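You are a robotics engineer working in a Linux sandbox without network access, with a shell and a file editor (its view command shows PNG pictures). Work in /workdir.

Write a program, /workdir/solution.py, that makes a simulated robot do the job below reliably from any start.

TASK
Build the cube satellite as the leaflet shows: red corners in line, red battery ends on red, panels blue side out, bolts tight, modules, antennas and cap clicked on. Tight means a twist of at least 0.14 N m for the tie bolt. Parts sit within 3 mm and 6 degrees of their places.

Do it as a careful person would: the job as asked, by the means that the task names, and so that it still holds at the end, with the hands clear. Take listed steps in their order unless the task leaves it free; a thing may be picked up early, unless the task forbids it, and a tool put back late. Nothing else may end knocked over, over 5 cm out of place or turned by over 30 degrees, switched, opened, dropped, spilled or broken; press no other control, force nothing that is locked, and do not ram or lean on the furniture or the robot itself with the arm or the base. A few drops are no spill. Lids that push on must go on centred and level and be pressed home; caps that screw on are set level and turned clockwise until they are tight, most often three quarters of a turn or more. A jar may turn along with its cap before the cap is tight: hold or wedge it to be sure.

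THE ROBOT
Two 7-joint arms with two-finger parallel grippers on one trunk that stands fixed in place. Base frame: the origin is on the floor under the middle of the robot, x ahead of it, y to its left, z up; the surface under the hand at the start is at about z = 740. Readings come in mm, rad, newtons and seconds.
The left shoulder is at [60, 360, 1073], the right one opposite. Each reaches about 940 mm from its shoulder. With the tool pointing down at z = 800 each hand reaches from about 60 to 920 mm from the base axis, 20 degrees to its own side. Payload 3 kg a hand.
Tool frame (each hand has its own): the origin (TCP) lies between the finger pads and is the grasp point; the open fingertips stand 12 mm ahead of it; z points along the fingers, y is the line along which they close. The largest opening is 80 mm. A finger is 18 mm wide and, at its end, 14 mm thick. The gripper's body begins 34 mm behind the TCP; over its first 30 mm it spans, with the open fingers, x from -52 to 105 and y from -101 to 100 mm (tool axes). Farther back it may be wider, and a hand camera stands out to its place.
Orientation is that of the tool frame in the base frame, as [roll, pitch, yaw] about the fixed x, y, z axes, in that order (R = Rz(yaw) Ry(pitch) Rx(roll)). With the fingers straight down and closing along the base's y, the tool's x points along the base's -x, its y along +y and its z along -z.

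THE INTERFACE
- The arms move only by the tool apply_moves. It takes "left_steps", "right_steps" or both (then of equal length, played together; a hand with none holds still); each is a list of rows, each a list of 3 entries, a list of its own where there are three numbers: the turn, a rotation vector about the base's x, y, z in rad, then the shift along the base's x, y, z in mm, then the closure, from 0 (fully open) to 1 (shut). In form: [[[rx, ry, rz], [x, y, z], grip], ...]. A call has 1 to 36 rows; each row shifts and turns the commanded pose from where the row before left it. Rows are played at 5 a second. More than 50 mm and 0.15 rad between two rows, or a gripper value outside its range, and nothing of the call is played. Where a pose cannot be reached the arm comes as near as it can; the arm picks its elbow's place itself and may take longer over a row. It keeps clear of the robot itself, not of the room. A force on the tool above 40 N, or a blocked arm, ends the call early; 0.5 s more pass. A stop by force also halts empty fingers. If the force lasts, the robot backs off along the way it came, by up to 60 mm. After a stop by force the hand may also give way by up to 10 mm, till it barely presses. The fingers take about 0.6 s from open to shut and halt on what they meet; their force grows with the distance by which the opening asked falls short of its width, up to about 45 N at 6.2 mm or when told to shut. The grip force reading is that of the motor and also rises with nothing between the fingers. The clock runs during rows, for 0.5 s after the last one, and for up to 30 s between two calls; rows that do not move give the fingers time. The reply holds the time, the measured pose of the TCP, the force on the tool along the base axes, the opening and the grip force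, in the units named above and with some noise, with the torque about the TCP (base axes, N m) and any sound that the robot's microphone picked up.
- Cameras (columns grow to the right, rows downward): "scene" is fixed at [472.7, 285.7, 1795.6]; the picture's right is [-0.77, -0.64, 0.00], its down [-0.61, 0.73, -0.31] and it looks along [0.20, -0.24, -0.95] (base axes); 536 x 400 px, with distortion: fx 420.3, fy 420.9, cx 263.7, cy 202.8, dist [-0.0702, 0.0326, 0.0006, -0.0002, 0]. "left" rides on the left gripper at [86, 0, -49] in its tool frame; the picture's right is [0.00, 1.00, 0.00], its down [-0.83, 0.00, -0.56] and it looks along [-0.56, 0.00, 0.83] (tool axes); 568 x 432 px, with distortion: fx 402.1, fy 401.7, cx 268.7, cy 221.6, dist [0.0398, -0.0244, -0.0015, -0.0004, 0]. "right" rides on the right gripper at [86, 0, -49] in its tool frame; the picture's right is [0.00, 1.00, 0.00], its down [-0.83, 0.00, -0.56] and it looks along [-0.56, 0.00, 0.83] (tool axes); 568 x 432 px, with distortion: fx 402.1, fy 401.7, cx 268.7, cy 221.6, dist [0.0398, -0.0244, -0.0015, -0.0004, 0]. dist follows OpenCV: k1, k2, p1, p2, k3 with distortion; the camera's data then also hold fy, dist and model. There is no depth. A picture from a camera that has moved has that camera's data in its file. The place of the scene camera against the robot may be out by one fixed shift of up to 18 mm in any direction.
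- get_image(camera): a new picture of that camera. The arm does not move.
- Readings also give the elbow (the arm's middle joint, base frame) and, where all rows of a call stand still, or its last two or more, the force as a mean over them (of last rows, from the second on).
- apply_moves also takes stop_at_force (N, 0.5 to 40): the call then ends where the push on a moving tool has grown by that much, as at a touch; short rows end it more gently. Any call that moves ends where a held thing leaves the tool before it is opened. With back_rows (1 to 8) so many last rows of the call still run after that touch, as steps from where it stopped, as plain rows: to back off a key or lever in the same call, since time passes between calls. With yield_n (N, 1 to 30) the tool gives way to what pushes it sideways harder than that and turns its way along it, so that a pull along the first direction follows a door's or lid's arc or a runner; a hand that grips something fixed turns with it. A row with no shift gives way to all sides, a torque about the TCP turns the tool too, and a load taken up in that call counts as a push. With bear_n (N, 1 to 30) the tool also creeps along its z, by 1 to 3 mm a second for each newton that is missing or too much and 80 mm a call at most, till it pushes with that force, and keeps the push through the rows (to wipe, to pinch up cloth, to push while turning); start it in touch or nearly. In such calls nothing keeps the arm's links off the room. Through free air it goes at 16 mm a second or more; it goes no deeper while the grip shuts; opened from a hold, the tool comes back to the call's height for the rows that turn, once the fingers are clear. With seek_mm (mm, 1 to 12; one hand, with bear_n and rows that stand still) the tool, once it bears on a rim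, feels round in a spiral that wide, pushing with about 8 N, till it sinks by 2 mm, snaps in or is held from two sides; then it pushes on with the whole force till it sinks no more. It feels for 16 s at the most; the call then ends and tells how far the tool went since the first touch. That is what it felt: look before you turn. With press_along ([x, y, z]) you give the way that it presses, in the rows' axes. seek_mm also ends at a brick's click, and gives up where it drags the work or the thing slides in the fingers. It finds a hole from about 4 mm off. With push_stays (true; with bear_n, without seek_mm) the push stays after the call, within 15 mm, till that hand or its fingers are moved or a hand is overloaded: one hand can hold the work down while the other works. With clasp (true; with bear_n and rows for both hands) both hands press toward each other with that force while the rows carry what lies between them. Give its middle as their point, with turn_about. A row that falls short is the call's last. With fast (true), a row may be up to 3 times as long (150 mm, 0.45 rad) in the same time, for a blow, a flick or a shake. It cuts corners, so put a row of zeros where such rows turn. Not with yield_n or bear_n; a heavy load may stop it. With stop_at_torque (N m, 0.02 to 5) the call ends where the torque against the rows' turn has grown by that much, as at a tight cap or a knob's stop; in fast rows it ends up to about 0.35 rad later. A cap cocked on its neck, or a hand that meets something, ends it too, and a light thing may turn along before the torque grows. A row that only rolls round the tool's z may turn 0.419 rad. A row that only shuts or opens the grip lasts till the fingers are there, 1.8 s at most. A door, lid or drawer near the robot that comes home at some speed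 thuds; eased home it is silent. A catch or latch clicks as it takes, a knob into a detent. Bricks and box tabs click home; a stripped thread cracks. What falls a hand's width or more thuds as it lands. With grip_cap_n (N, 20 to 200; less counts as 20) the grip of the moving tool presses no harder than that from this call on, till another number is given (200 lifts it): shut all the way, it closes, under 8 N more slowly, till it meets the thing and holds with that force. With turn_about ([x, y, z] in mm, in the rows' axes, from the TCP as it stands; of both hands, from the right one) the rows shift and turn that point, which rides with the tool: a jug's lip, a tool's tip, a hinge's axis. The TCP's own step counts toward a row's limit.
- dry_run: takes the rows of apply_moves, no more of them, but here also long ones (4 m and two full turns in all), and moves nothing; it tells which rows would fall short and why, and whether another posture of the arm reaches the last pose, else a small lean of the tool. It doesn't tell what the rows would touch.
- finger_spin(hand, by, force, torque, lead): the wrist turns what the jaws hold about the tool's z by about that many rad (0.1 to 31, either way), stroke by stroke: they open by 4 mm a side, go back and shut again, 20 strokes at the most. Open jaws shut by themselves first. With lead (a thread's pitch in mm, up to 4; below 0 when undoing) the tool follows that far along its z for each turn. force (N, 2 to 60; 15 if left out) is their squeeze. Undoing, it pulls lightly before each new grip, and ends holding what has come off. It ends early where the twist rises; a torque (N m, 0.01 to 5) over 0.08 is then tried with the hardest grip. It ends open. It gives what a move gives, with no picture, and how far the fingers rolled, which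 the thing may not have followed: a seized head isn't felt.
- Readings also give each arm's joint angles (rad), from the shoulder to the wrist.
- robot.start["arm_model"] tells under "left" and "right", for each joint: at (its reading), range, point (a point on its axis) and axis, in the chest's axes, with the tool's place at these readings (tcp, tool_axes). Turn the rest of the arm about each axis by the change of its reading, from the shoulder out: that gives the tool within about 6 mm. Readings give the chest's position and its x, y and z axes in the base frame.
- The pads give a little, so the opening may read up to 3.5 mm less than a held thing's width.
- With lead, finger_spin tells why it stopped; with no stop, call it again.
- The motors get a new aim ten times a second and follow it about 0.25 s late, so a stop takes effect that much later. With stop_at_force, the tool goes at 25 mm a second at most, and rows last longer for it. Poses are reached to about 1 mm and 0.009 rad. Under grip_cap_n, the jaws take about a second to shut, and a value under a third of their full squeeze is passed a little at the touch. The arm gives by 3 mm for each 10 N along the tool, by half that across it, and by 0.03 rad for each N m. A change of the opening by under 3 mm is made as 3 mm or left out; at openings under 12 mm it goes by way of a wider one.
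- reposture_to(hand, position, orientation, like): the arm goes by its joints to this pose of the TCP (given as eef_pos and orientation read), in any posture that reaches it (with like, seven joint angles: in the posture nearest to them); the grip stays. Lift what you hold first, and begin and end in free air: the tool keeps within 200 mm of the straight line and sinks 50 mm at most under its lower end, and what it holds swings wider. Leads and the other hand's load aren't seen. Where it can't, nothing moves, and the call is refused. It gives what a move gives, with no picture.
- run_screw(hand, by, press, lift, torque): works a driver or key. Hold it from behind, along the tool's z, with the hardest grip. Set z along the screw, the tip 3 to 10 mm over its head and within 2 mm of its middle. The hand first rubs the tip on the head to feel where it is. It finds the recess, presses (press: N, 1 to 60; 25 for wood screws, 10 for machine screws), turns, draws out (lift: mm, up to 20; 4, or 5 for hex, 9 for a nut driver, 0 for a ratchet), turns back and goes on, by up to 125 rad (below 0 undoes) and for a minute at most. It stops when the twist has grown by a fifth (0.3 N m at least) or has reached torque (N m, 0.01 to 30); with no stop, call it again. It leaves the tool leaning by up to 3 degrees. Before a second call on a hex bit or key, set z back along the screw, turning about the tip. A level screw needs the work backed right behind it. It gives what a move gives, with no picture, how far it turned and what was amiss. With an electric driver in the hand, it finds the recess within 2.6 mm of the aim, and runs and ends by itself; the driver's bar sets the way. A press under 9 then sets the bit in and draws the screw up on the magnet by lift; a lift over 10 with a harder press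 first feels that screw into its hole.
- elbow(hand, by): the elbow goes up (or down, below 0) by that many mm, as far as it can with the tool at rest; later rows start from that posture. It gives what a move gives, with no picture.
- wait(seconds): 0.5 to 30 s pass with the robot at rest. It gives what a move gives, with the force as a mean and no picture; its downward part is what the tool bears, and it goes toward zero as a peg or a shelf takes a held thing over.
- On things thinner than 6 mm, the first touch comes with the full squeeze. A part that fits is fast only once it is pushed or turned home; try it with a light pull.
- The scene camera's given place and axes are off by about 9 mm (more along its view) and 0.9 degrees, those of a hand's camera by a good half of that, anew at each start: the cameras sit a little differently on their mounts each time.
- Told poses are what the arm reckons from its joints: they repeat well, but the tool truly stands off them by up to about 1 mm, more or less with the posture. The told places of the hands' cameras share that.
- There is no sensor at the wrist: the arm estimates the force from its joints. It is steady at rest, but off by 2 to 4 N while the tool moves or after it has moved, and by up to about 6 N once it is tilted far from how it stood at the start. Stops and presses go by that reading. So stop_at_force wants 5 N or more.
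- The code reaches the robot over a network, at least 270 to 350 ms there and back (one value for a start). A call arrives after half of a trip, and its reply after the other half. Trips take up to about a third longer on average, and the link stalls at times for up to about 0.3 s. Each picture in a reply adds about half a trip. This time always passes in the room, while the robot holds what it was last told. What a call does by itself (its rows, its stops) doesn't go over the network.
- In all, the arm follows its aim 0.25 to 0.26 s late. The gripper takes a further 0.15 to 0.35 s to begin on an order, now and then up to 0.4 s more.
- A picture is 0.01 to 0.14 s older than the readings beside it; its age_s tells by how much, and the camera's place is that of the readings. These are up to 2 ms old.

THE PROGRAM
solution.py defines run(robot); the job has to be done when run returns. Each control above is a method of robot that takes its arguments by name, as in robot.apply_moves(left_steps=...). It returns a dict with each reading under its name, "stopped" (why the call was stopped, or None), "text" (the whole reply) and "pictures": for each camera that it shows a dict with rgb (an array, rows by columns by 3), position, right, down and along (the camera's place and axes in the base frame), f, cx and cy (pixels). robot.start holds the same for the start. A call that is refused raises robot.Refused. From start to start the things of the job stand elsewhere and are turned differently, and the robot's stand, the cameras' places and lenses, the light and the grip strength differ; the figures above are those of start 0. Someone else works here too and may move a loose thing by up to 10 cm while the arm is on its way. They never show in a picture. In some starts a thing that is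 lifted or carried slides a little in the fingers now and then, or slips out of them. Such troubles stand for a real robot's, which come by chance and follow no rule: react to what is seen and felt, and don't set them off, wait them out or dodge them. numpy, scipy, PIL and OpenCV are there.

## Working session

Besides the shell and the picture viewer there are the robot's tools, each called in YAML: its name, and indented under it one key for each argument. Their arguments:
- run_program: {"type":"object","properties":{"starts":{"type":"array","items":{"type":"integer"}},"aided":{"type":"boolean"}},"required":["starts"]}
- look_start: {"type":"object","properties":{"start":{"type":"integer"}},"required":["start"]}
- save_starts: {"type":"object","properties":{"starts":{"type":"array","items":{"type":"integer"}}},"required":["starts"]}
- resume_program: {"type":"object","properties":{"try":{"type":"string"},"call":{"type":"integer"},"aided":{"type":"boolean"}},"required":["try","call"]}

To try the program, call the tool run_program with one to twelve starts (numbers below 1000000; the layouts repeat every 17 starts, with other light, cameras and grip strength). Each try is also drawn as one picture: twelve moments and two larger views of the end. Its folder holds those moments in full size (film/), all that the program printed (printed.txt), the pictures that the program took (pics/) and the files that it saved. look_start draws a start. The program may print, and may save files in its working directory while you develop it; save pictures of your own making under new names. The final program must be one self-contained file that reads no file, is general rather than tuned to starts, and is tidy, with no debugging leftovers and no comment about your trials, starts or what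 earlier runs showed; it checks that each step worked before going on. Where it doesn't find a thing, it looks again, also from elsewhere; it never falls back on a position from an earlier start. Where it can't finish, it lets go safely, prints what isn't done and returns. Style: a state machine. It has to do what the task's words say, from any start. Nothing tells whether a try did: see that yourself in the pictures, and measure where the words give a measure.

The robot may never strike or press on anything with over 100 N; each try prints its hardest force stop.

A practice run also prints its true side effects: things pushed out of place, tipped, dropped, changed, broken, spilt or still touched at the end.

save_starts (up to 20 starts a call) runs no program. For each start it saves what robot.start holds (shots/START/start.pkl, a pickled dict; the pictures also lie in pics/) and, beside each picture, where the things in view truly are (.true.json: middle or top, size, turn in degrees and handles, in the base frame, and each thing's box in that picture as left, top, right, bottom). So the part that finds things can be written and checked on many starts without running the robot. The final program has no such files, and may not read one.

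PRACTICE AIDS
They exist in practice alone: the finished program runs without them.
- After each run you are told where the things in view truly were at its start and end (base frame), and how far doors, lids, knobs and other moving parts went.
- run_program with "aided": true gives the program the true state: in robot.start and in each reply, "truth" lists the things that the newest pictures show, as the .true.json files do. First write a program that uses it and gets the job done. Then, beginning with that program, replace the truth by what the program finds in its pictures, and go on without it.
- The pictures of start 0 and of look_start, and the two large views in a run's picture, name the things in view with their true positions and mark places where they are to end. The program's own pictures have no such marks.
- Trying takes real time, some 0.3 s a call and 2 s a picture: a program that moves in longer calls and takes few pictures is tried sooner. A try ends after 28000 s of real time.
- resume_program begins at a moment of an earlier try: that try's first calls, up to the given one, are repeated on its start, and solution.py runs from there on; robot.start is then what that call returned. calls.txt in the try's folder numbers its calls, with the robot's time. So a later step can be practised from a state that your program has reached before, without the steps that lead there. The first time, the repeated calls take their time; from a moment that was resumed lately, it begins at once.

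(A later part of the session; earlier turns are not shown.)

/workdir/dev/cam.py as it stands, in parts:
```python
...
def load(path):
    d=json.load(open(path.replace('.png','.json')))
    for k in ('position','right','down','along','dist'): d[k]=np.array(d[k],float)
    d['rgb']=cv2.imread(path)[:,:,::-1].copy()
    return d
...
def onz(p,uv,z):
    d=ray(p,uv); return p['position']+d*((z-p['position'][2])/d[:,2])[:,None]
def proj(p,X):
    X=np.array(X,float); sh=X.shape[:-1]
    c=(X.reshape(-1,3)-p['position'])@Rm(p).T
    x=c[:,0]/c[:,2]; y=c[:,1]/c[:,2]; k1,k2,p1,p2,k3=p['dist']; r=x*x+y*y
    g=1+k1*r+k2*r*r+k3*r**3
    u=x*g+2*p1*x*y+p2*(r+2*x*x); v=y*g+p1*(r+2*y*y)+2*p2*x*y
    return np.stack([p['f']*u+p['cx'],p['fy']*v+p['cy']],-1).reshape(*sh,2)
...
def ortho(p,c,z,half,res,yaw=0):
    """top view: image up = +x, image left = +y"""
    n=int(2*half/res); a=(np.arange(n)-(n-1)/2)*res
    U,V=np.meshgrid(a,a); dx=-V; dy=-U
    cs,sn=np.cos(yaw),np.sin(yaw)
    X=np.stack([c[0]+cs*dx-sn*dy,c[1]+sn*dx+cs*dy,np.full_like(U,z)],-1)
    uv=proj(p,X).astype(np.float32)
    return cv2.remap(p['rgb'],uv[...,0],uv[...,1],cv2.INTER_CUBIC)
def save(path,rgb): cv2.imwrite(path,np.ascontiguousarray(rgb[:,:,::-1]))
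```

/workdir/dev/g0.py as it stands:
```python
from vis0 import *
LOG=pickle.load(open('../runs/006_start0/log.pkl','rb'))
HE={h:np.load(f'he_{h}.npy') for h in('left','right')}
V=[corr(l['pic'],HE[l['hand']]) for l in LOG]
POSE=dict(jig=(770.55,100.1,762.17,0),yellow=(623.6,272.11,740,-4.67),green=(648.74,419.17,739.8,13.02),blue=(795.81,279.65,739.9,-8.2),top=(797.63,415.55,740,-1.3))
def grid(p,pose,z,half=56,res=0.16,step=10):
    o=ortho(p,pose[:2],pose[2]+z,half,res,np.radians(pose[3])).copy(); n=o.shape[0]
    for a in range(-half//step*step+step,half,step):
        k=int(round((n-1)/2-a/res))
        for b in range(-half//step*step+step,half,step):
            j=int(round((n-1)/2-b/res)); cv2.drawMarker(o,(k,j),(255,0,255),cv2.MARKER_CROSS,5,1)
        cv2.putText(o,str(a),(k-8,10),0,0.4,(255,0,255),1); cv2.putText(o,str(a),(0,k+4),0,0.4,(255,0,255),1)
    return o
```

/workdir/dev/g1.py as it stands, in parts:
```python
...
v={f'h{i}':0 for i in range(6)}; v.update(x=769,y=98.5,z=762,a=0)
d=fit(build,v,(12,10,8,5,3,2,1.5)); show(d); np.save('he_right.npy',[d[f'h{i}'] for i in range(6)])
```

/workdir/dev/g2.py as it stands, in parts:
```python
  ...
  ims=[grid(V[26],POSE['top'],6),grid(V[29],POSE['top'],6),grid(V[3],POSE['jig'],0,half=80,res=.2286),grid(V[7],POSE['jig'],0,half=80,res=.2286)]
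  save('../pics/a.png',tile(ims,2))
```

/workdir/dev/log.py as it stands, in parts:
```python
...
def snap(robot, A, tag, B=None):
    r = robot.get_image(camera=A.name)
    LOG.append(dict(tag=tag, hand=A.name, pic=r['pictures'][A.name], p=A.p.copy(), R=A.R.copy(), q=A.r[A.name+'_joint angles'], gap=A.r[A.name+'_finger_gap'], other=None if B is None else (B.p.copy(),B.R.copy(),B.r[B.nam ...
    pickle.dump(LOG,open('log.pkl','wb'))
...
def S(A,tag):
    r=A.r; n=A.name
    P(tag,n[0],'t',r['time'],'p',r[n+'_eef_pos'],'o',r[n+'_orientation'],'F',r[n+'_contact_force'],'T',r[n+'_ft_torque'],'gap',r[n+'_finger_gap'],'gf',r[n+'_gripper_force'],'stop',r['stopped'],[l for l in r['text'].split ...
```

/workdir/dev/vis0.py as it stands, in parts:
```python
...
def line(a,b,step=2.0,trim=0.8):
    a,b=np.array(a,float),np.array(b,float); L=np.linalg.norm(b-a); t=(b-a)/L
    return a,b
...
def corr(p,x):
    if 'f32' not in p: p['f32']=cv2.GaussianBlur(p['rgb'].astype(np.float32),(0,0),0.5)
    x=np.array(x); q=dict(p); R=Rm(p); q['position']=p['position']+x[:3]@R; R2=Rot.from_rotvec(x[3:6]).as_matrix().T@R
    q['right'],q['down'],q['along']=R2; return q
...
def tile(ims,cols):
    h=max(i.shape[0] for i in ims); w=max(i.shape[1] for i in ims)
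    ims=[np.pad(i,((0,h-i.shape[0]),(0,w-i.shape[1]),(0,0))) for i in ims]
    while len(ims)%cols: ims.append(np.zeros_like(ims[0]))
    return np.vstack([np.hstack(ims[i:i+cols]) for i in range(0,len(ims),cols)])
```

run_program:
  starts: [0]

```text
start 0: the program ran to its end; ended at 52 s after 26 calls; force stops 0; side effects: none; picture: runs/007_start0/film.png
truly, at the start (base frame, mm): yellow battery deck middle [623.0, 272.0, 757.0], turned -95.0 degrees; green computer deck middle [648.0, 419.0, 757.0], turned -77.0 degrees; blue radio deck middle [795.0, 279.0, 757.0], turned -98.0 degrees; top plate middle [797.0, 415.0, 751.0], turned -91.0 degrees; battery cell middle [609.0, -70.0, 755.0], turned -90.0 degrees; battery cell middle [651.0, -70.0, 755.0], turned -90.0 degrees; solar panel middle [820.0, -124.0, 785.0], turned -90.0 degrees; solar panel middle [820.0, -216.0, 785.0], turned -90.0 degrees; solar panel middle [868.0, -124.0, 785.0], turned -90.0 degrees; solar panel middle [870.0, -216.0, 785.0], turned -90.0 degrees; orange plug in module middle [688.0, -165.0, 750.0], turned -87.0 degrees; purple plug in module middle [618.0, -215.0, 750.0], turned -113.0 degrees; tie bolt middle [730.0, -50.0, 800.0], turned -90.0 degrees; tie bolt middle [730.0, -94.0, 800.0], turned -90.0 degrees; tie bolt middle [730.0, -138.0, 800.0], turned -90.0 degrees; tie bolt middle [730.0, -182.0, 800.0], turned -90.0 degrees
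truly, at the end (base frame, mm): yellow battery deck middle [623.0, 272.0, 757.0], turned -95.0 degrees; green computer deck middle [648.0, 419.0, 757.0], turned -77.0 degrees; blue radio deck middle [795.0, 279.0, 757.0], turned -98.0 degrees; top plate middle [797.0, 415.0, 751.0], turned -91.0 degrees; battery cell middle [609.0, -70.0, 755.0], turned -90.0 degrees; battery cell middle [651.0, -70.0, 755.0], turned -90.0 degrees; solar panel middle [820.0, -124.0, 785.0], turned -90.0 degrees; solar panel middle [820.0, -216.0, 785.0], turned -90.0 degrees; solar panel middle [868.0, -124.0, 785.0], turned -90.0 degrees; solar panel middle [870.0, -216.0, 785.0], turned -90.0 degrees; orange plug in module middle [688.0, -165.0, 750.0], turned -87.0 degrees; tie bolt middle [730.0, -50.0, 800.0], turned -90.0 degrees; tie bolt middle [730.0, -94.0, 800.0], turned -90.0 degrees; tie bolt middle [730.0, -138.0, 800.0], turned -90.0 degrees; tie bolt middle [730.0, -182.0, 800.0], turned -90.0 degrees; lens cap middle [729.0, -369.0, 748.0], turned -80.0 degrees
```

```bash
cd /workdir/dev; cat ../runs/007_start0/out.txt; cat > g3.py <<'EOF'
from vis0 import *
LOG=pickle.load(open('../runs/007_start0/log.pkl','rb')); he=np.load('he_right.npy')
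def plane(l,half,res,step,zc):
    p=corr(l['pic'],he); c=l['other'][0]+np.array([-.74,-1.16,-.58]); n=int(2*half/res); a=(np.arange(n)-(n-1)/2)*res
    U,V=np.meshgrid(a,a); X=np.stack([c[0]+U,c[1]+0*U,c[2]+zc-V],-1); uv=proj(p,X).astype(np.float32)
    o=cv2.remap(p['rgb'],uv[...,0],uv[...,1],cv2.INTER_CUBIC)
    for u in range(-half//step*step+step,half,step):
        k=int(round((n-1)/2+u/res))
        for b in range(-half//step*step+step,half,step):
            cv2.drawMarker(o,(k,int(round((n-1)/2+b/res))),(255,0,255),cv2.MARKER_CROSS,5,1)
        cv2.putText(o,str(u),(k-8,10),0,0.35,(255,0,255),1); cv2.putText(o,str(zc-u),(0,k+4),0,0.35,(255,0,255),1)
    return o
save('../pics/a.png',tile([plane(LOG[i],150,.54,20,80) for i in(0,2,4)]+[plane(LOG[i],50,.18,10,20) for i in(1,3,7)],3))
EOF
python3 g3.py
```

```text
far err [-0.4   0.09 -0.92] [-0.     0.008 -0.006] [-0.026, -0.04, 0.101, 2.262, 1.117, 1.175, -2.096]
near err [ 0.6   0.19 -0.12] [0.004 0.001 0.005] [0.152, 0.138, 0.271, 2.173, 1.297, 0.878, -2.084]
far err [-0.9  -0.31 -0.72] [-0.001  0.005  0.001] [-0.033, -0.04, 0.106, 2.262, 1.114, 1.178, -2.101]
near err [ 1.6  -1.11  1.28] [ 0.011 -0.002 -0.006] [0.145, 0.133, 0.276, 2.178, 1.311, 0.871, -2.089]
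far err [ 0.   -0.01  0.18] [-0.001 -0.005  0.004] [-0.037, -0.04, 0.112, 2.26, 1.114, 1.175, -2.108]
near err [-0.5  -0.01 -0.22] [-0.003 -0.    -0.003] [0.145, 0.131, 0.283, 2.18, 1.295, 0.866, -2.079]
near err [ 0.5  -2.81  0.48] [-0.005 -0.001  0.007] [0.14, 0.141, 0.279, 2.176, 1.286, 0.873, -2.087]
near err [ 0.   -0.41  0.28] [-0.002  0.003 -0.001] [0.171, 0.169, 0.307, 2.147, 1.309, 0.822, -2.065]
```

View /workdir/pics/a.png

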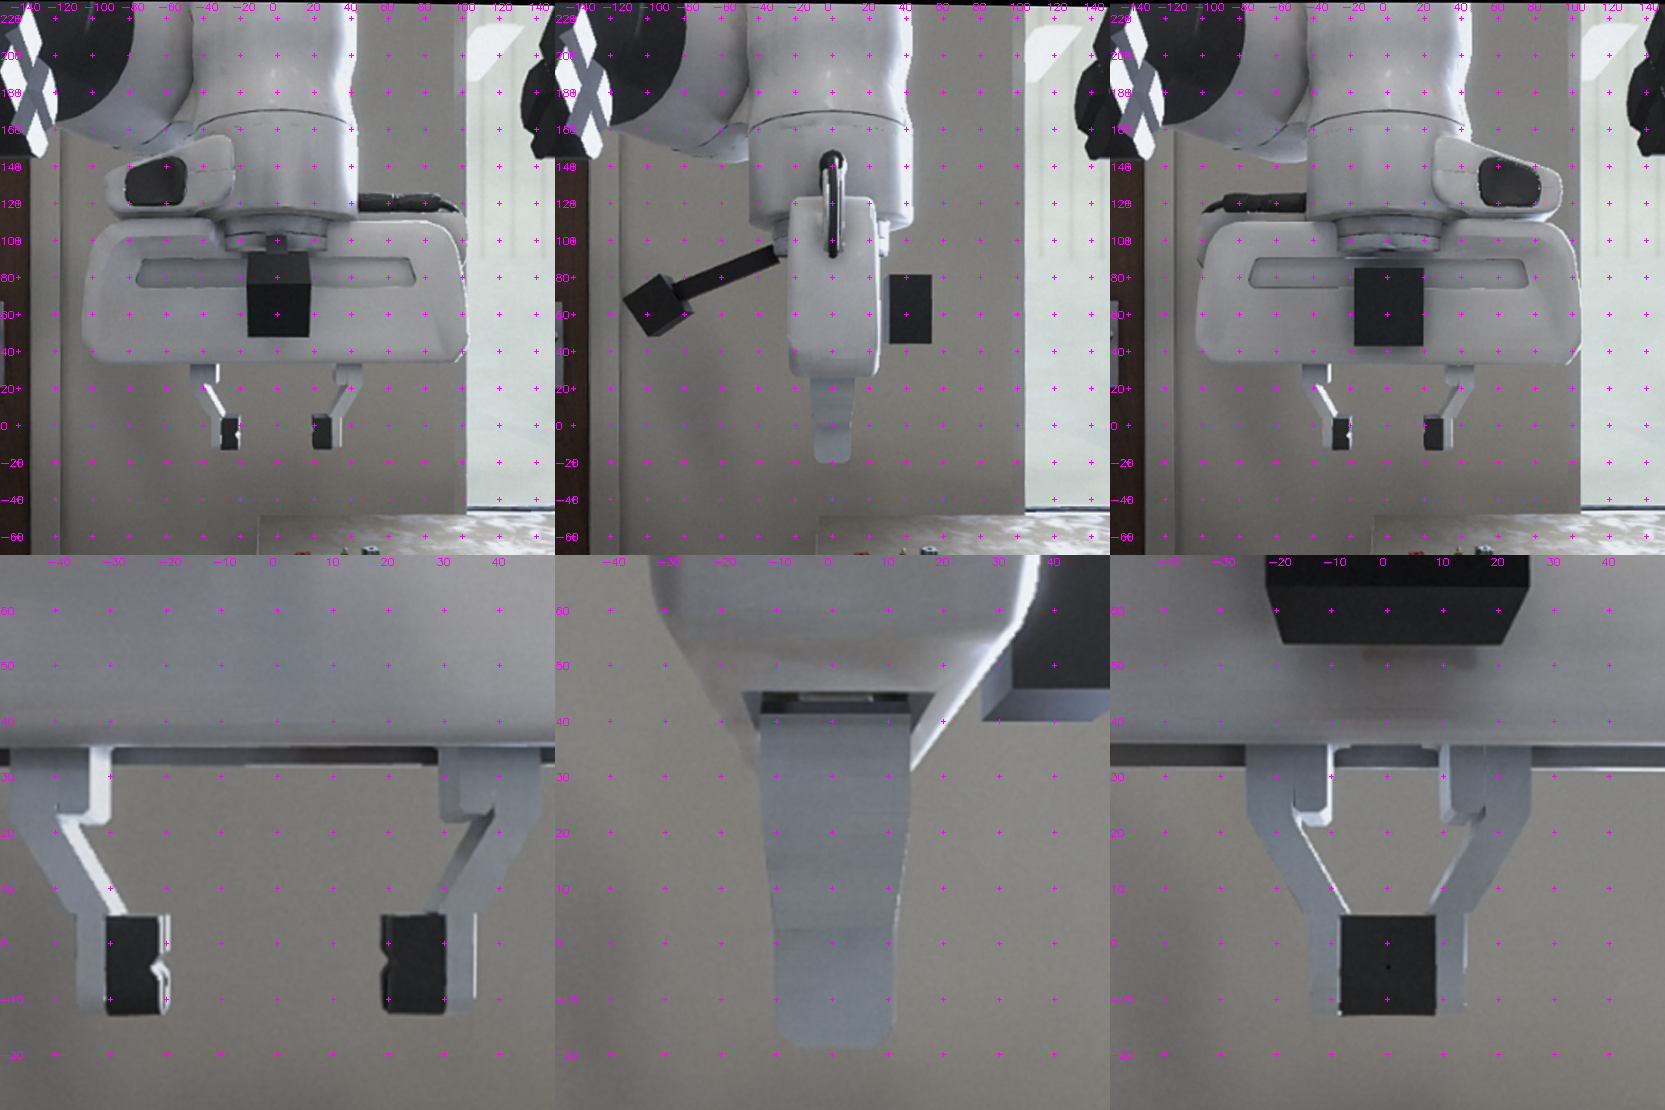

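```bash
cd /workdir/dev; python3 - <<'EOF'
from vis0 import *
ims=[]
for i in range(17):
    s=pickle.load(open(f'../shots/{i}/start.pkl','rb'))
    o=[]
    for h in('left','right'):
        p=s['pictures'][h]; R=Rot.from_euler('xyz',s[h+'_orientation']).as_matrix()
        o+=[s[h+'_eef_pos'],(R.T@(p['position']-s[h+'_eef_pos'])).round(1).tolist()]
    print(i,p['rgb'].shape[:2],p['f'],p['cx'],p['cy'],(R.T@p['along']).round(3),p['dist'][:2],o)
    p=s['pictures']['left']
    im=ortho(p,(780,200),745,280,1.4).copy()
    for X in [(820,150,762),(720,50,762),(720,150,762),(820,50,762)]:
        Y=onz(p,proj(p,np.array([X])),745)[0]; cv2.circle(im,(int(199.5-(Y[1]-200)/1.4),int(199.5-(Y[0]-780)/1.4)),2,(255,0,255),-1)
    cv2.line(im,(0,int(199.5-140/1.4)),(400,int(199.5-140/1.4)),(0,255,0),1)
    cv2.putText(im,str(i),(3,15),0,.6,(255,255,0),2)
    ims.append(im)
save('../pics/a.png',tile(ims,5))
EOF
```

```text
0 (432, 568) 402.1 268.7 221.6 [-0.562  0.     0.827] [ 0.0398 -0.0244] [[489.5, 182.2, 1050.1], [85.3, 0.4, -48.8], [619.3, -223.3, 994.0], [86.8, -1.1, -48.5]]
1 (432, 568) 402.1 268.7 221.6 [-0.563 -0.001  0.826] [ 0.0398 -0.0244] [[551.1, 201.0, 1015.8], [86.0, -0.7, -48.9], [521.0, -188.6, 1052.0], [85.8, 1.1, -48.5]]
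2 (432, 568) 402.1 268.7 221.6 [-0.563 -0.     0.827] [ 0.0398 -0.0244] [[628.6, 205.1, 1099.5], [86.4, 0.2, -49.3], [600.0, -324.0, 1018.5], [84.8, 0.2, -48.6]]
3 (432, 568) 402.1 268.7 221.6 [-0.563 -0.     0.826] [ 0.0398 -0.0244] [[501.3, 170.4, 1078.3], [85.7, 0.5, -49.1], [634.8, -231.5, 1051.7], [86.7, -1.4, -48.5]]
4 (432, 568) 402.1 268.7 221.6 [-0.561 -0.     0.828] [ 0.0398 -0.0244] [[483.1, 196.0, 1039.7], [86.2, -0.6, -48.8], [519.0, -280.8, 1028.2], [85.8, 1.1, -48.6]]
5 (432, 568) 402.1 268.7 221.6 [-0.562  0.001  0.827] [ 0.0398 -0.0244] [[530.1, 151.2, 1009.7], [85.8, 0.1, -49.1], [594.5, -256.5, 1084.4], [86.6, -1.1, -48.5]]
6 (432, 568) 402.1 268.7 221.6 [-0.563  0.     0.826] [ 0.0398 -0.0244] [[579.2, 168.6, 1074.5], [86.5, -0.5, -49.0], [588.0, -214.7, 1075.1], [85.2, 0.5, -48.7]]
7 (432, 568) 402.1 268.7 221.6 [-0.563 -0.001  0.826] [ 0.0398 -0.0244] [[491.5, 176.2, 1076.1], [85.7, -0.1, -48.9], [568.1, -281.0, 1075.1], [87.1, 0.1, -48.8]]
8 (432, 568) 402.1 268.7 221.6 [-0.563 -0.     0.826] [ 0.0398 -0.0244] [[515.9, 193.2, 1032.9], [85.5, 0.3, -49.1], [521.1, -194.9, 1096.9], [87.5, -0.1, -48.4]]
9 (432, 568) 402.1 268.7 221.6 [-0.562 -0.001  0.827] [ 0.0398 -0.0244] [[489.3, 244.5, 993.9], [86.5, 0.1, -48.8], [573.5, -323.4, 1013.0], [84.9, -0.0, -48.6]]
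10 (432, 568) 402.1 268.7 221.6 [-0.561 -0.     0.828] [ 0.0398 -0.0244] [[608.4, 307.5, 1062.8], [86.6, 0.0, -48.5], [467.4, -258.6, 1103.4], [85.2, -0.3, -48.6]]
11 (432, 568) 402.1 268.7 221.6 [-0.563 -0.002  0.827] [ 0.0398 -0.0244] [[617.6, 245.3, 1001.6], [85.7, -0.6, -49.0], [482.8, -270.1, 1055.7], [86.7, 1.1, -48.5]]
12 (432, 568) 402.1 268.7 221.6 [-0.563 -0.001  0.827] [ 0.0398 -0.0244] [[575.2, 251.6, 1034.2], [85.3, -0.4, -49.0], [510.0, -267.8, 1060.1], [87.0, 0.6, -48.8]]
13 (432, 568) 402.1 268.7 221.6 [-0.564  0.001  0.826] [ 0.0398 -0.0244] [[563.9, 184.1, 1027.5], [86.5, 0.2, -49.2], [616.6, -291.5, 1027.6], [84.9, -0.8, -48.7]]
14 (432, 568) 402.1 268.7 221.6 [-0.563  0.001  0.827] [ 0.0398 -0.0244] [[637.8, 202.0, 1006.3], [86.2, -0.1, -49.1], [556.9, -208.1, 1047.8], [83.9, 0.5, -46.1]]
15 (432, 568) 402.1 268.7 221.6 [-0.561 -0.     0.828] [ 0.0398 -0.0244] [[534.7, 264.5, 1045.3], [86.4, 0.6, -49.1], [480.8, -271.3, 1046.3], [85.3, -0.7, -48.8]]
16 (432, 568) 402.1 268.7 221.6 [-0.562 -0.002  0.827] [ 0.0398 -0.0244] [[661.1, 197.8, 1099.2], [86.3, 0.3, -49.0], [478.5, -239.2, 1083.4], [85.0, -0.7, -48.5]]
```

View /workdir/pics/a.png

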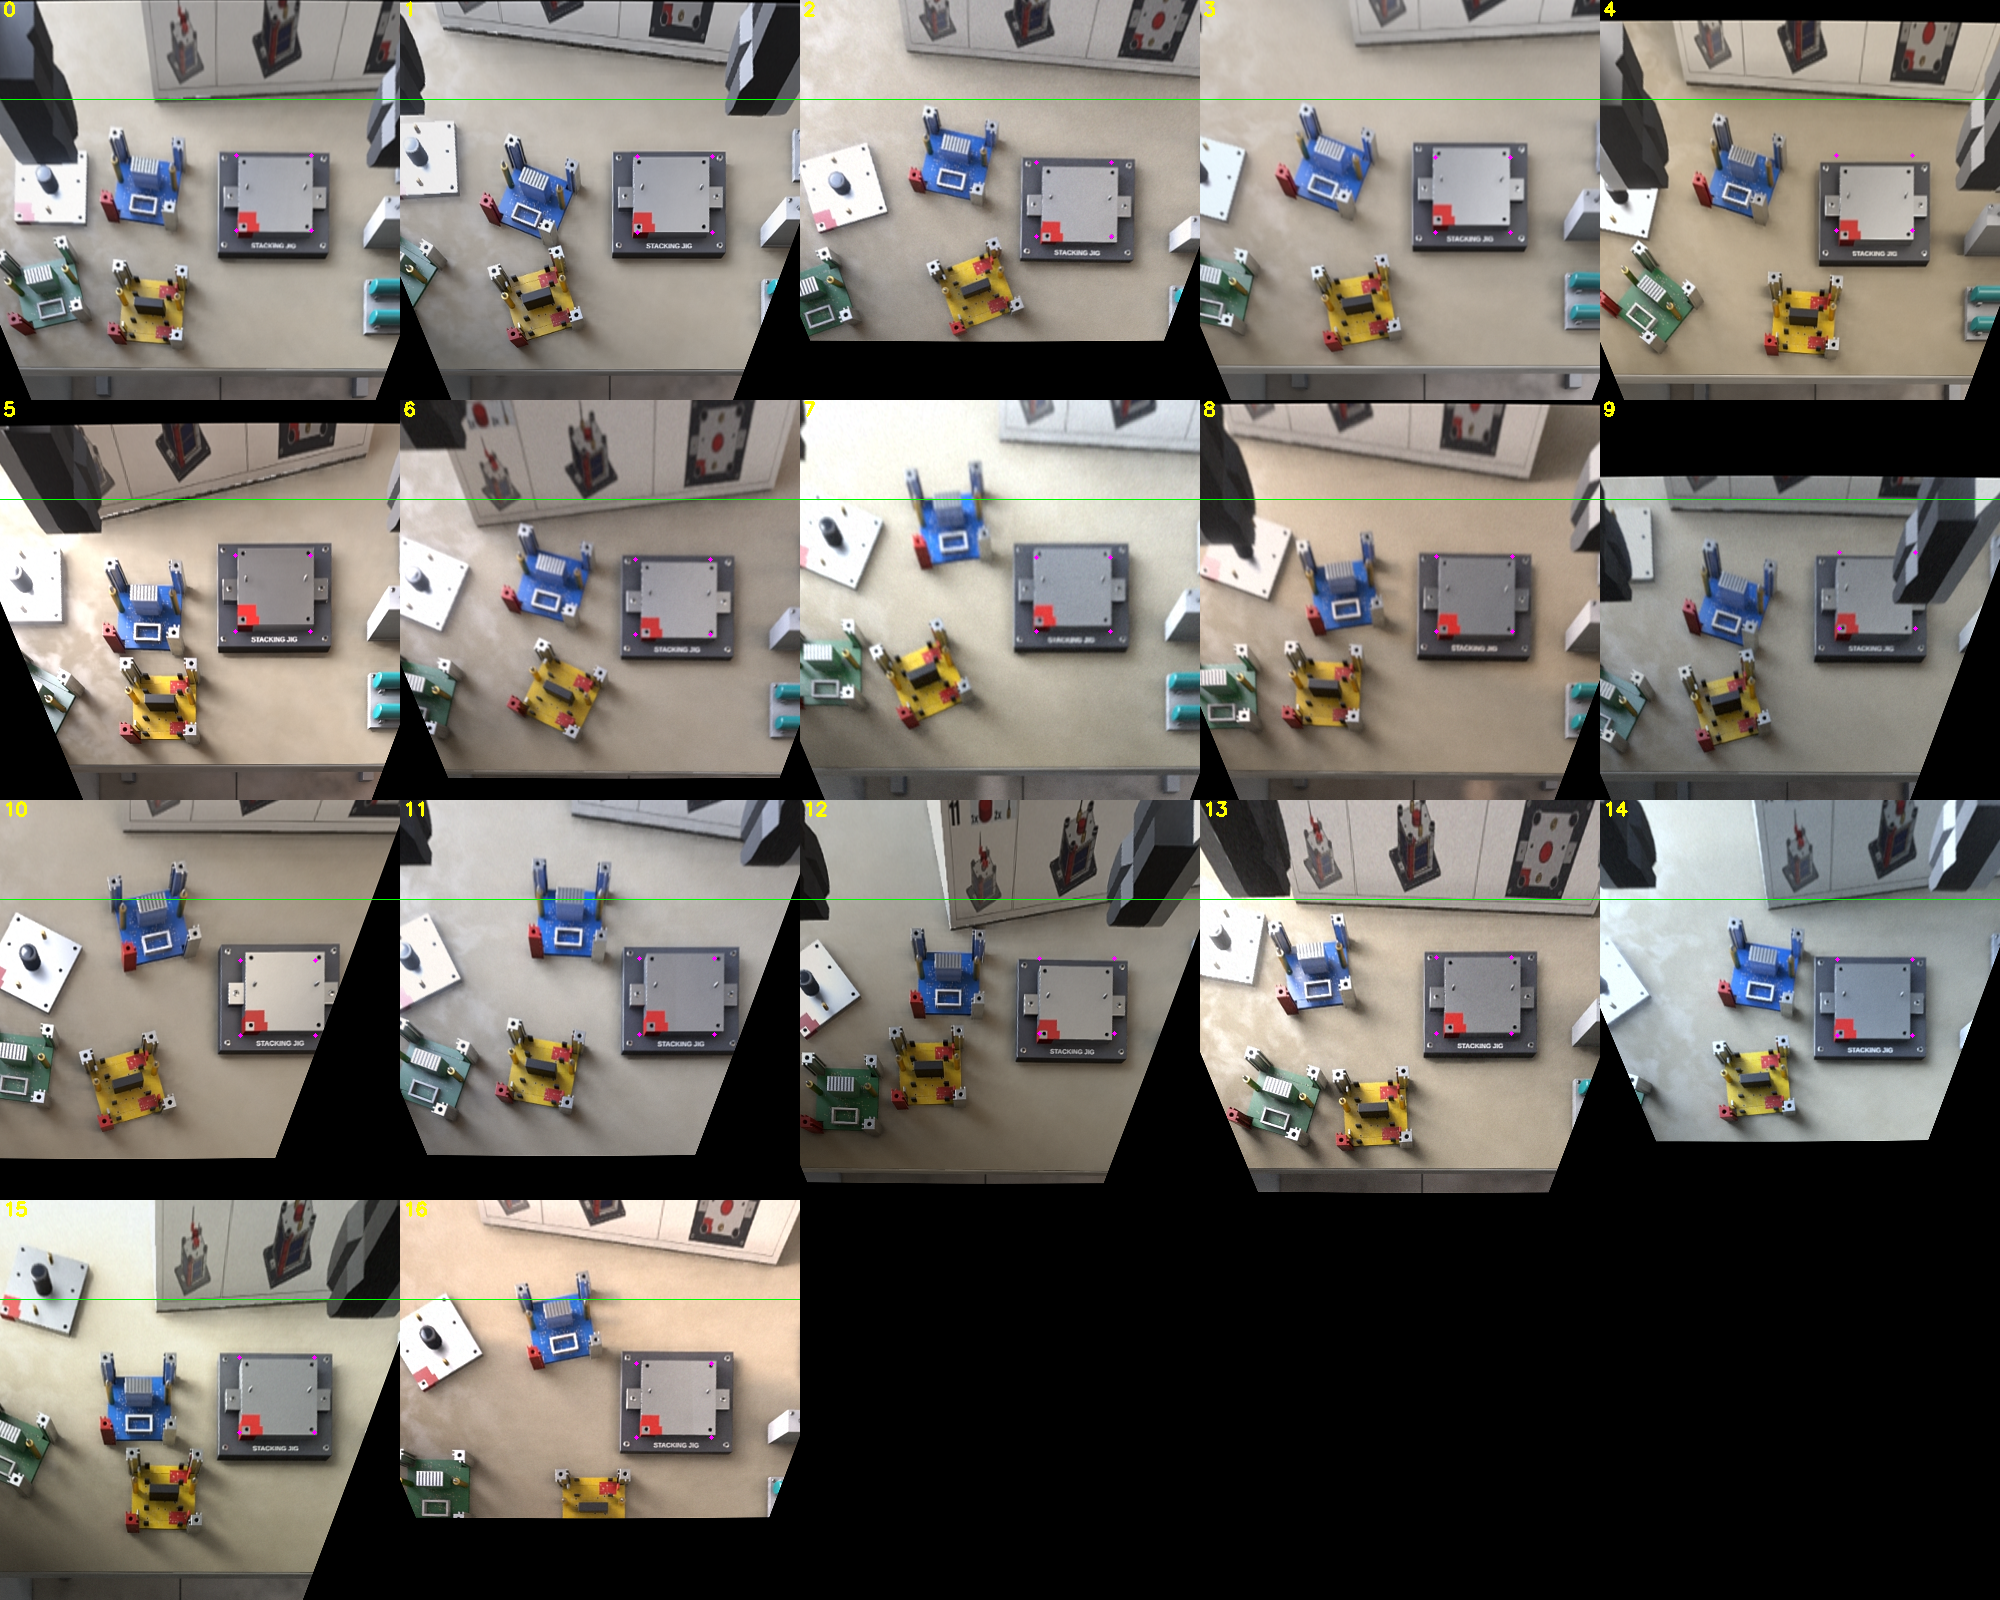

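```bash
cd /workdir/dev; cat >> g0.py <<'EOF'
B=dict(left=np.array([.41,.51,-.1]),right=np.array([-.74,-1.16,-.58]))
def fix(l):
    p=corr(l['pic'],HE[l['hand']]); p['position']=p['position']-B[l['hand']]; return p
W=[fix(l) for l in LOG]
def plane(p,c,eu,ev,half,res,step):
    n=int(2*half/res); a=(np.arange(n)-(n-1)/2)*res
    U,V=np.meshgrid(a,a); X=np.array(c)+U[...,None]*np.array(eu)-V[...,None]*np.array(ev); uv=proj(p,X).astype(np.float32)
    o=cv2.remap(p['rgb'],uv[...,0],uv[...,1],cv2.INTER_CUBIC)
    for u in range(-half//step*step+step,half,step):
        k=int(round((n-1)/2+u/res))
        for b in range(-half//step*step+step,half,step):
            cv2.drawMarker(o,(k,int(round((n-1)/2+b/res))),(255,0,255),cv2.MARKER_CROSS,5,1)
        cv2.putText(o,str(u),(k-8,10),0,0.35,(255,0,255),1); cv2.putText(o,str(-u),(0,k+4),0,0.35,(255,0,255),1)
    return o
EOF
python3 -c "
from g0 import *
Y=(0,-1,0);X=(1,0,0);Z=(0,0,1)
save('../pics/a.png',tile([plane(W[39],(630,-70,755),Y,X,50,.18,10),plane(W[39],(630,-70,744),Y,X,50,.18,10),plane(W[47],(730,-265,785),Y,Z,50,.18,10),
 plane(W[57],(820,-216,785),Y,Z,50,.18,10),plane(W[52],(730,-116,825),Y,Z,50,.18,10),plane(W[54],(730,-116,784),Y,X,100,.36,20)],3))
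"
```

```text
(no output)
```

View /workdir/pics/a.png

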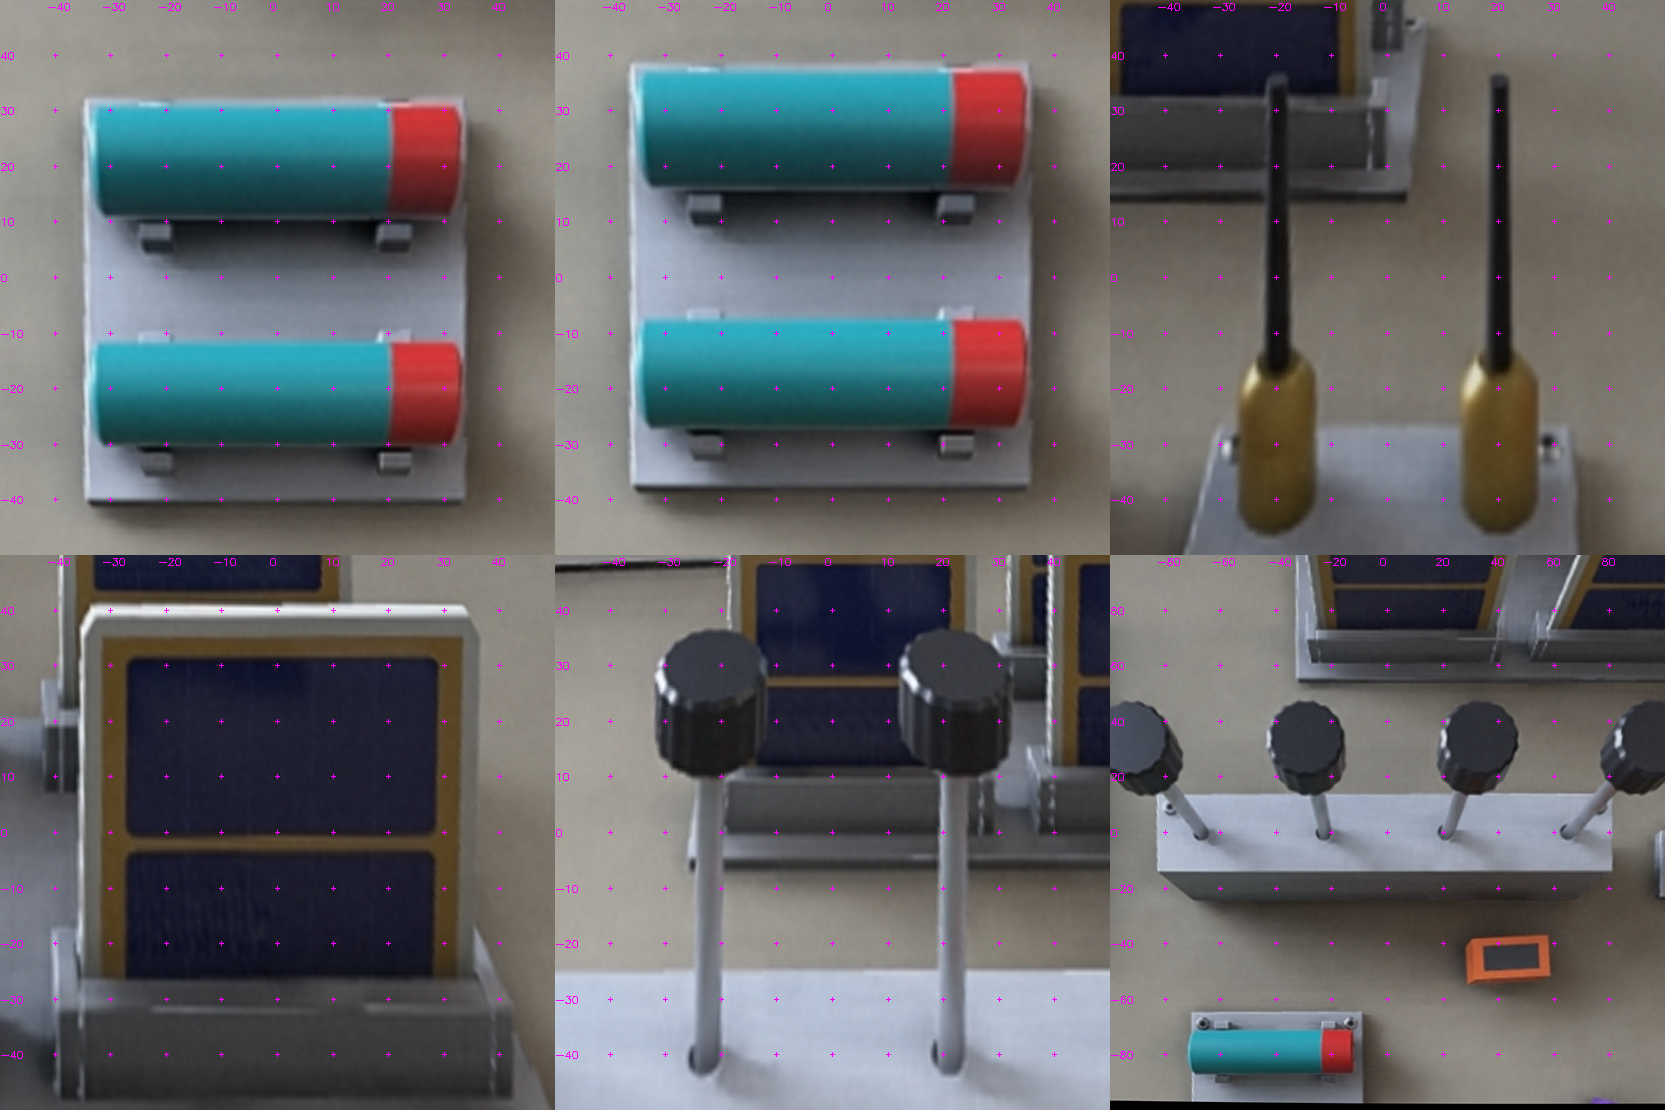

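```bash
cd /workdir; ls; ls dev runs; cat dev/base.py; cat dev/log.py; cat dev/cam.py
```

```text
dev
pics
runs
shots
solution.py
start0
dev:
ba1.py
base.py
cam.py
e1.py
e2.py
e3.py
e4.py
g0.py
g1.py
g2.py
g3.py
he_left.npy
he_right.npy
log.py
mont.py
vis0.py

runs:
002_start1
003_start0
004_start0
005_start0
006_start0
007_start0
import numpy as np, cv2, pickle
from scipy.spatial.transform import Rotation as Rot

def rot(v): return Rot.from_rotvec(v).as_matrix()
DOWN = np.diag([-1.0, 1.0, -1.0])
def down(yaw=0.0, pitch=0.0, roll=0.0):
    """yaw about z (deg); pitch>0 swings the fingers toward the camera side"""
    return rot([0, 0, np.radians(yaw)]) @ rot([np.radians(roll),0,0]) @ rot([0, np.radians(pitch), 0]) @ DOWN
CAM = np.array([86.0, 0, -49])
ALONG = np.array([-0.5624, 0, 0.8269])
class Arm:
    def __init__(s, robot, name):
        s.robot, s.name = robot, name
        s.read(robot.start); s.cp, s.cR = s.p.copy(), s.R.copy(); s.grip = 0.0
    def read(s, r):
        s.r = r
        s.p = np.array(r[s.name + '_eef_pos'], float)
        s.R = Rot.from_euler('xyz', r[s.name + '_orientation']).as_matrix()
    def show(s, tag=''):
        r = s.r; n = s.name
        print(tag, n, 't', r['time'], 'p', r[n+'_eef_pos'], 'o', r[n+'_orientation'], 'F', r[n+'_contact_force'], 'T', r[n+'_ft_torque'], 'gap', r[n+'_finger_gap'], 'gf', r[n+'_gripper_force'], 'stop', r['stopped'], 'q', r[n+'_joint angles'])
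    def rows(s, p, R, grip, step=40.0, turn=0.14, p0=None, R0=None):
        p0 = s.p if p0 is None else p0; R0 = s.R if R0 is None else R0
        d = np.array(p, float) - p0; w = Rot.from_matrix(R @ R0.T).as_rotvec()
        n = int(max(1, np.ceil(np.linalg.norm(d) / step), np.ceil(np.linalg.norm(w) / turn)))
        return [[(w / n).tolist(), (d / n).tolist(), grip]] * n
    def play(s, rows, **kw):
        for i in range(0, len(rows), 36):
            r = s.robot.apply_moves(**{s.name + '_steps': rows[i:i+36]}, **kw)
            s.read(r)
            if r['stopped']: break
        return r
    def go(s, p, R=None, grip=None, step=40.0, hold=0, **kw):
        if grip is not None: s.grip = grip
        R = s.R if R is None else R
        rows = s.rows(p, R, s.grip, step) + [[[0,0,0],[0,0,0],s.grip]]*hold
        return s.play(rows, **kw)
    def look(s, target, dist, R):
        p = np.array(target, float) - R @ (CAM + ALONG * dist)
        s.go(p, R, hold=1)
        s.show('look')
        return s.robot.get_image(camera=s.name)
LOG=[]
OUT=open('out.txt','w')
def P(*a): print(*a,file=OUT,flush=True)
def snap(robot, A, tag, B=None):
    r = robot.get_image(camera=A.name)
    LOG.append(dict(tag=tag, hand=A.name, pic=r['pictures'][A.name], p=A.p.copy(), R=A.R.copy(), q=A.r[A.name+'_joint angles'], gap=A.r[A.name+'_finger_gap'], other=None if B is None else (B.p.copy(),B.R.copy(),B.r[B.name+'_finger_gap'])))
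    pickle.dump(LOG,open('log.pkl','wb'))
def view(robot, A, t, d, R, tag, B=None):
    p = np.array(t, float) - R @ (CAM + ALONG * d)
    A.go(p, R, hold=3)
    P(tag, 'err', np.round(A.p-p,2), np.round(Rot.from_matrix(A.R@R.T).as_rotvec(),3), A.r[A.name+'_joint angles'])
    snap(robot, A, tag, B)
def S(A,tag):
    r=A.r; n=A.name
    P(tag,n[0],'t',r['time'],'p',r[n+'_eef_pos'],'o',r[n+'_orientation'],'F',r[n+'_contact_force'],'T',r[n+'_ft_torque'],'gap',r[n+'_finger_gap'],'gf',r[n+'_gripper_force'],'stop',r['stopped'],[l for l in r['text'].split('\n') if not l.startswith(('left_','right_','time','chest')) and 'joints allow' not in l])
import numpy as np, cv2, json, pickle
def load(path):
    d=json.load(open(path.replace('.png','.json')))
    for k in ('position','right','down','along','dist'): d[k]=np.array(d[k],float)
    d['rgb']=cv2.imread(path)[:,:,::-1].copy()
    return d
def K(p): return np.array([[p['f'],0,p['cx']],[0,p['fy'],p['cy']],[0,0,1.]])
def Rm(p): return np.array([p['right'],p['down'],p['along']])
def ray(p,uv):
    uv=np.array(uv,float).reshape(-1,1,2)
    n=cv2.undistortPoints(uv,K(p),np.array(p['dist'],float)).reshape(-1,2)
    d=np.c_[n,np.ones(len(n))]@Rm(p)
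    return d/np.linalg.norm(d,axis=1)[:,None]
def onz(p,uv,z):
    d=ray(p,uv); return p['position']+d*((z-p['position'][2])/d[:,2])[:,None]
def proj(p,X):
    X=np.array(X,float); sh=X.shape[:-1]
    c=(X.reshape(-1,3)-p['position'])@Rm(p).T
    x=c[:,0]/c[:,2]; y=c[:,1]/c[:,2]; k1,k2,p1,p2,k3=p['dist']; r=x*x+y*y
    g=1+k1*r+k2*r*r+k3*r**3
    u=x*g+2*p1*x*y+p2*(r+2*x*x); v=y*g+p1*(r+2*y*y)+2*p2*x*y
    return np.stack([p['f']*u+p['cx'],p['fy']*v+p['cy']],-1).reshape(*sh,2)
def tri(obs):
    A=np.zeros((3,3)); b=np.zeros(3)
    for p,uv in obs:
        d=ray(p,uv)[0]; M=np.eye(3)-np.outer(d,d); A+=M; b+=M@p['position']
    return np.linalg.solve(A,b)
def ortho(p,c,z,half,res,yaw=0):
    """top view: image up = +x, image left = +y"""
    n=int(2*half/res); a=(np.arange(n)-(n-1)/2)*res
    U,V=np.meshgrid(a,a); dx=-V; dy=-U
    cs,sn=np.cos(yaw),np.sin(yaw)
    X=np.stack([c[0]+cs*dx-sn*dy,c[1]+sn*dx+cs*dy,np.full_like(U,z)],-1)
    uv=proj(p,X).astype(np.float32)
    return cv2.remap(p['rgb'],uv[...,0],uv[...,1],cv2.INTER_CUBIC)
def save(path,rgb): cv2.imwrite(path,np.ascontiguousarray(rgb[:,:,::-1]))
```

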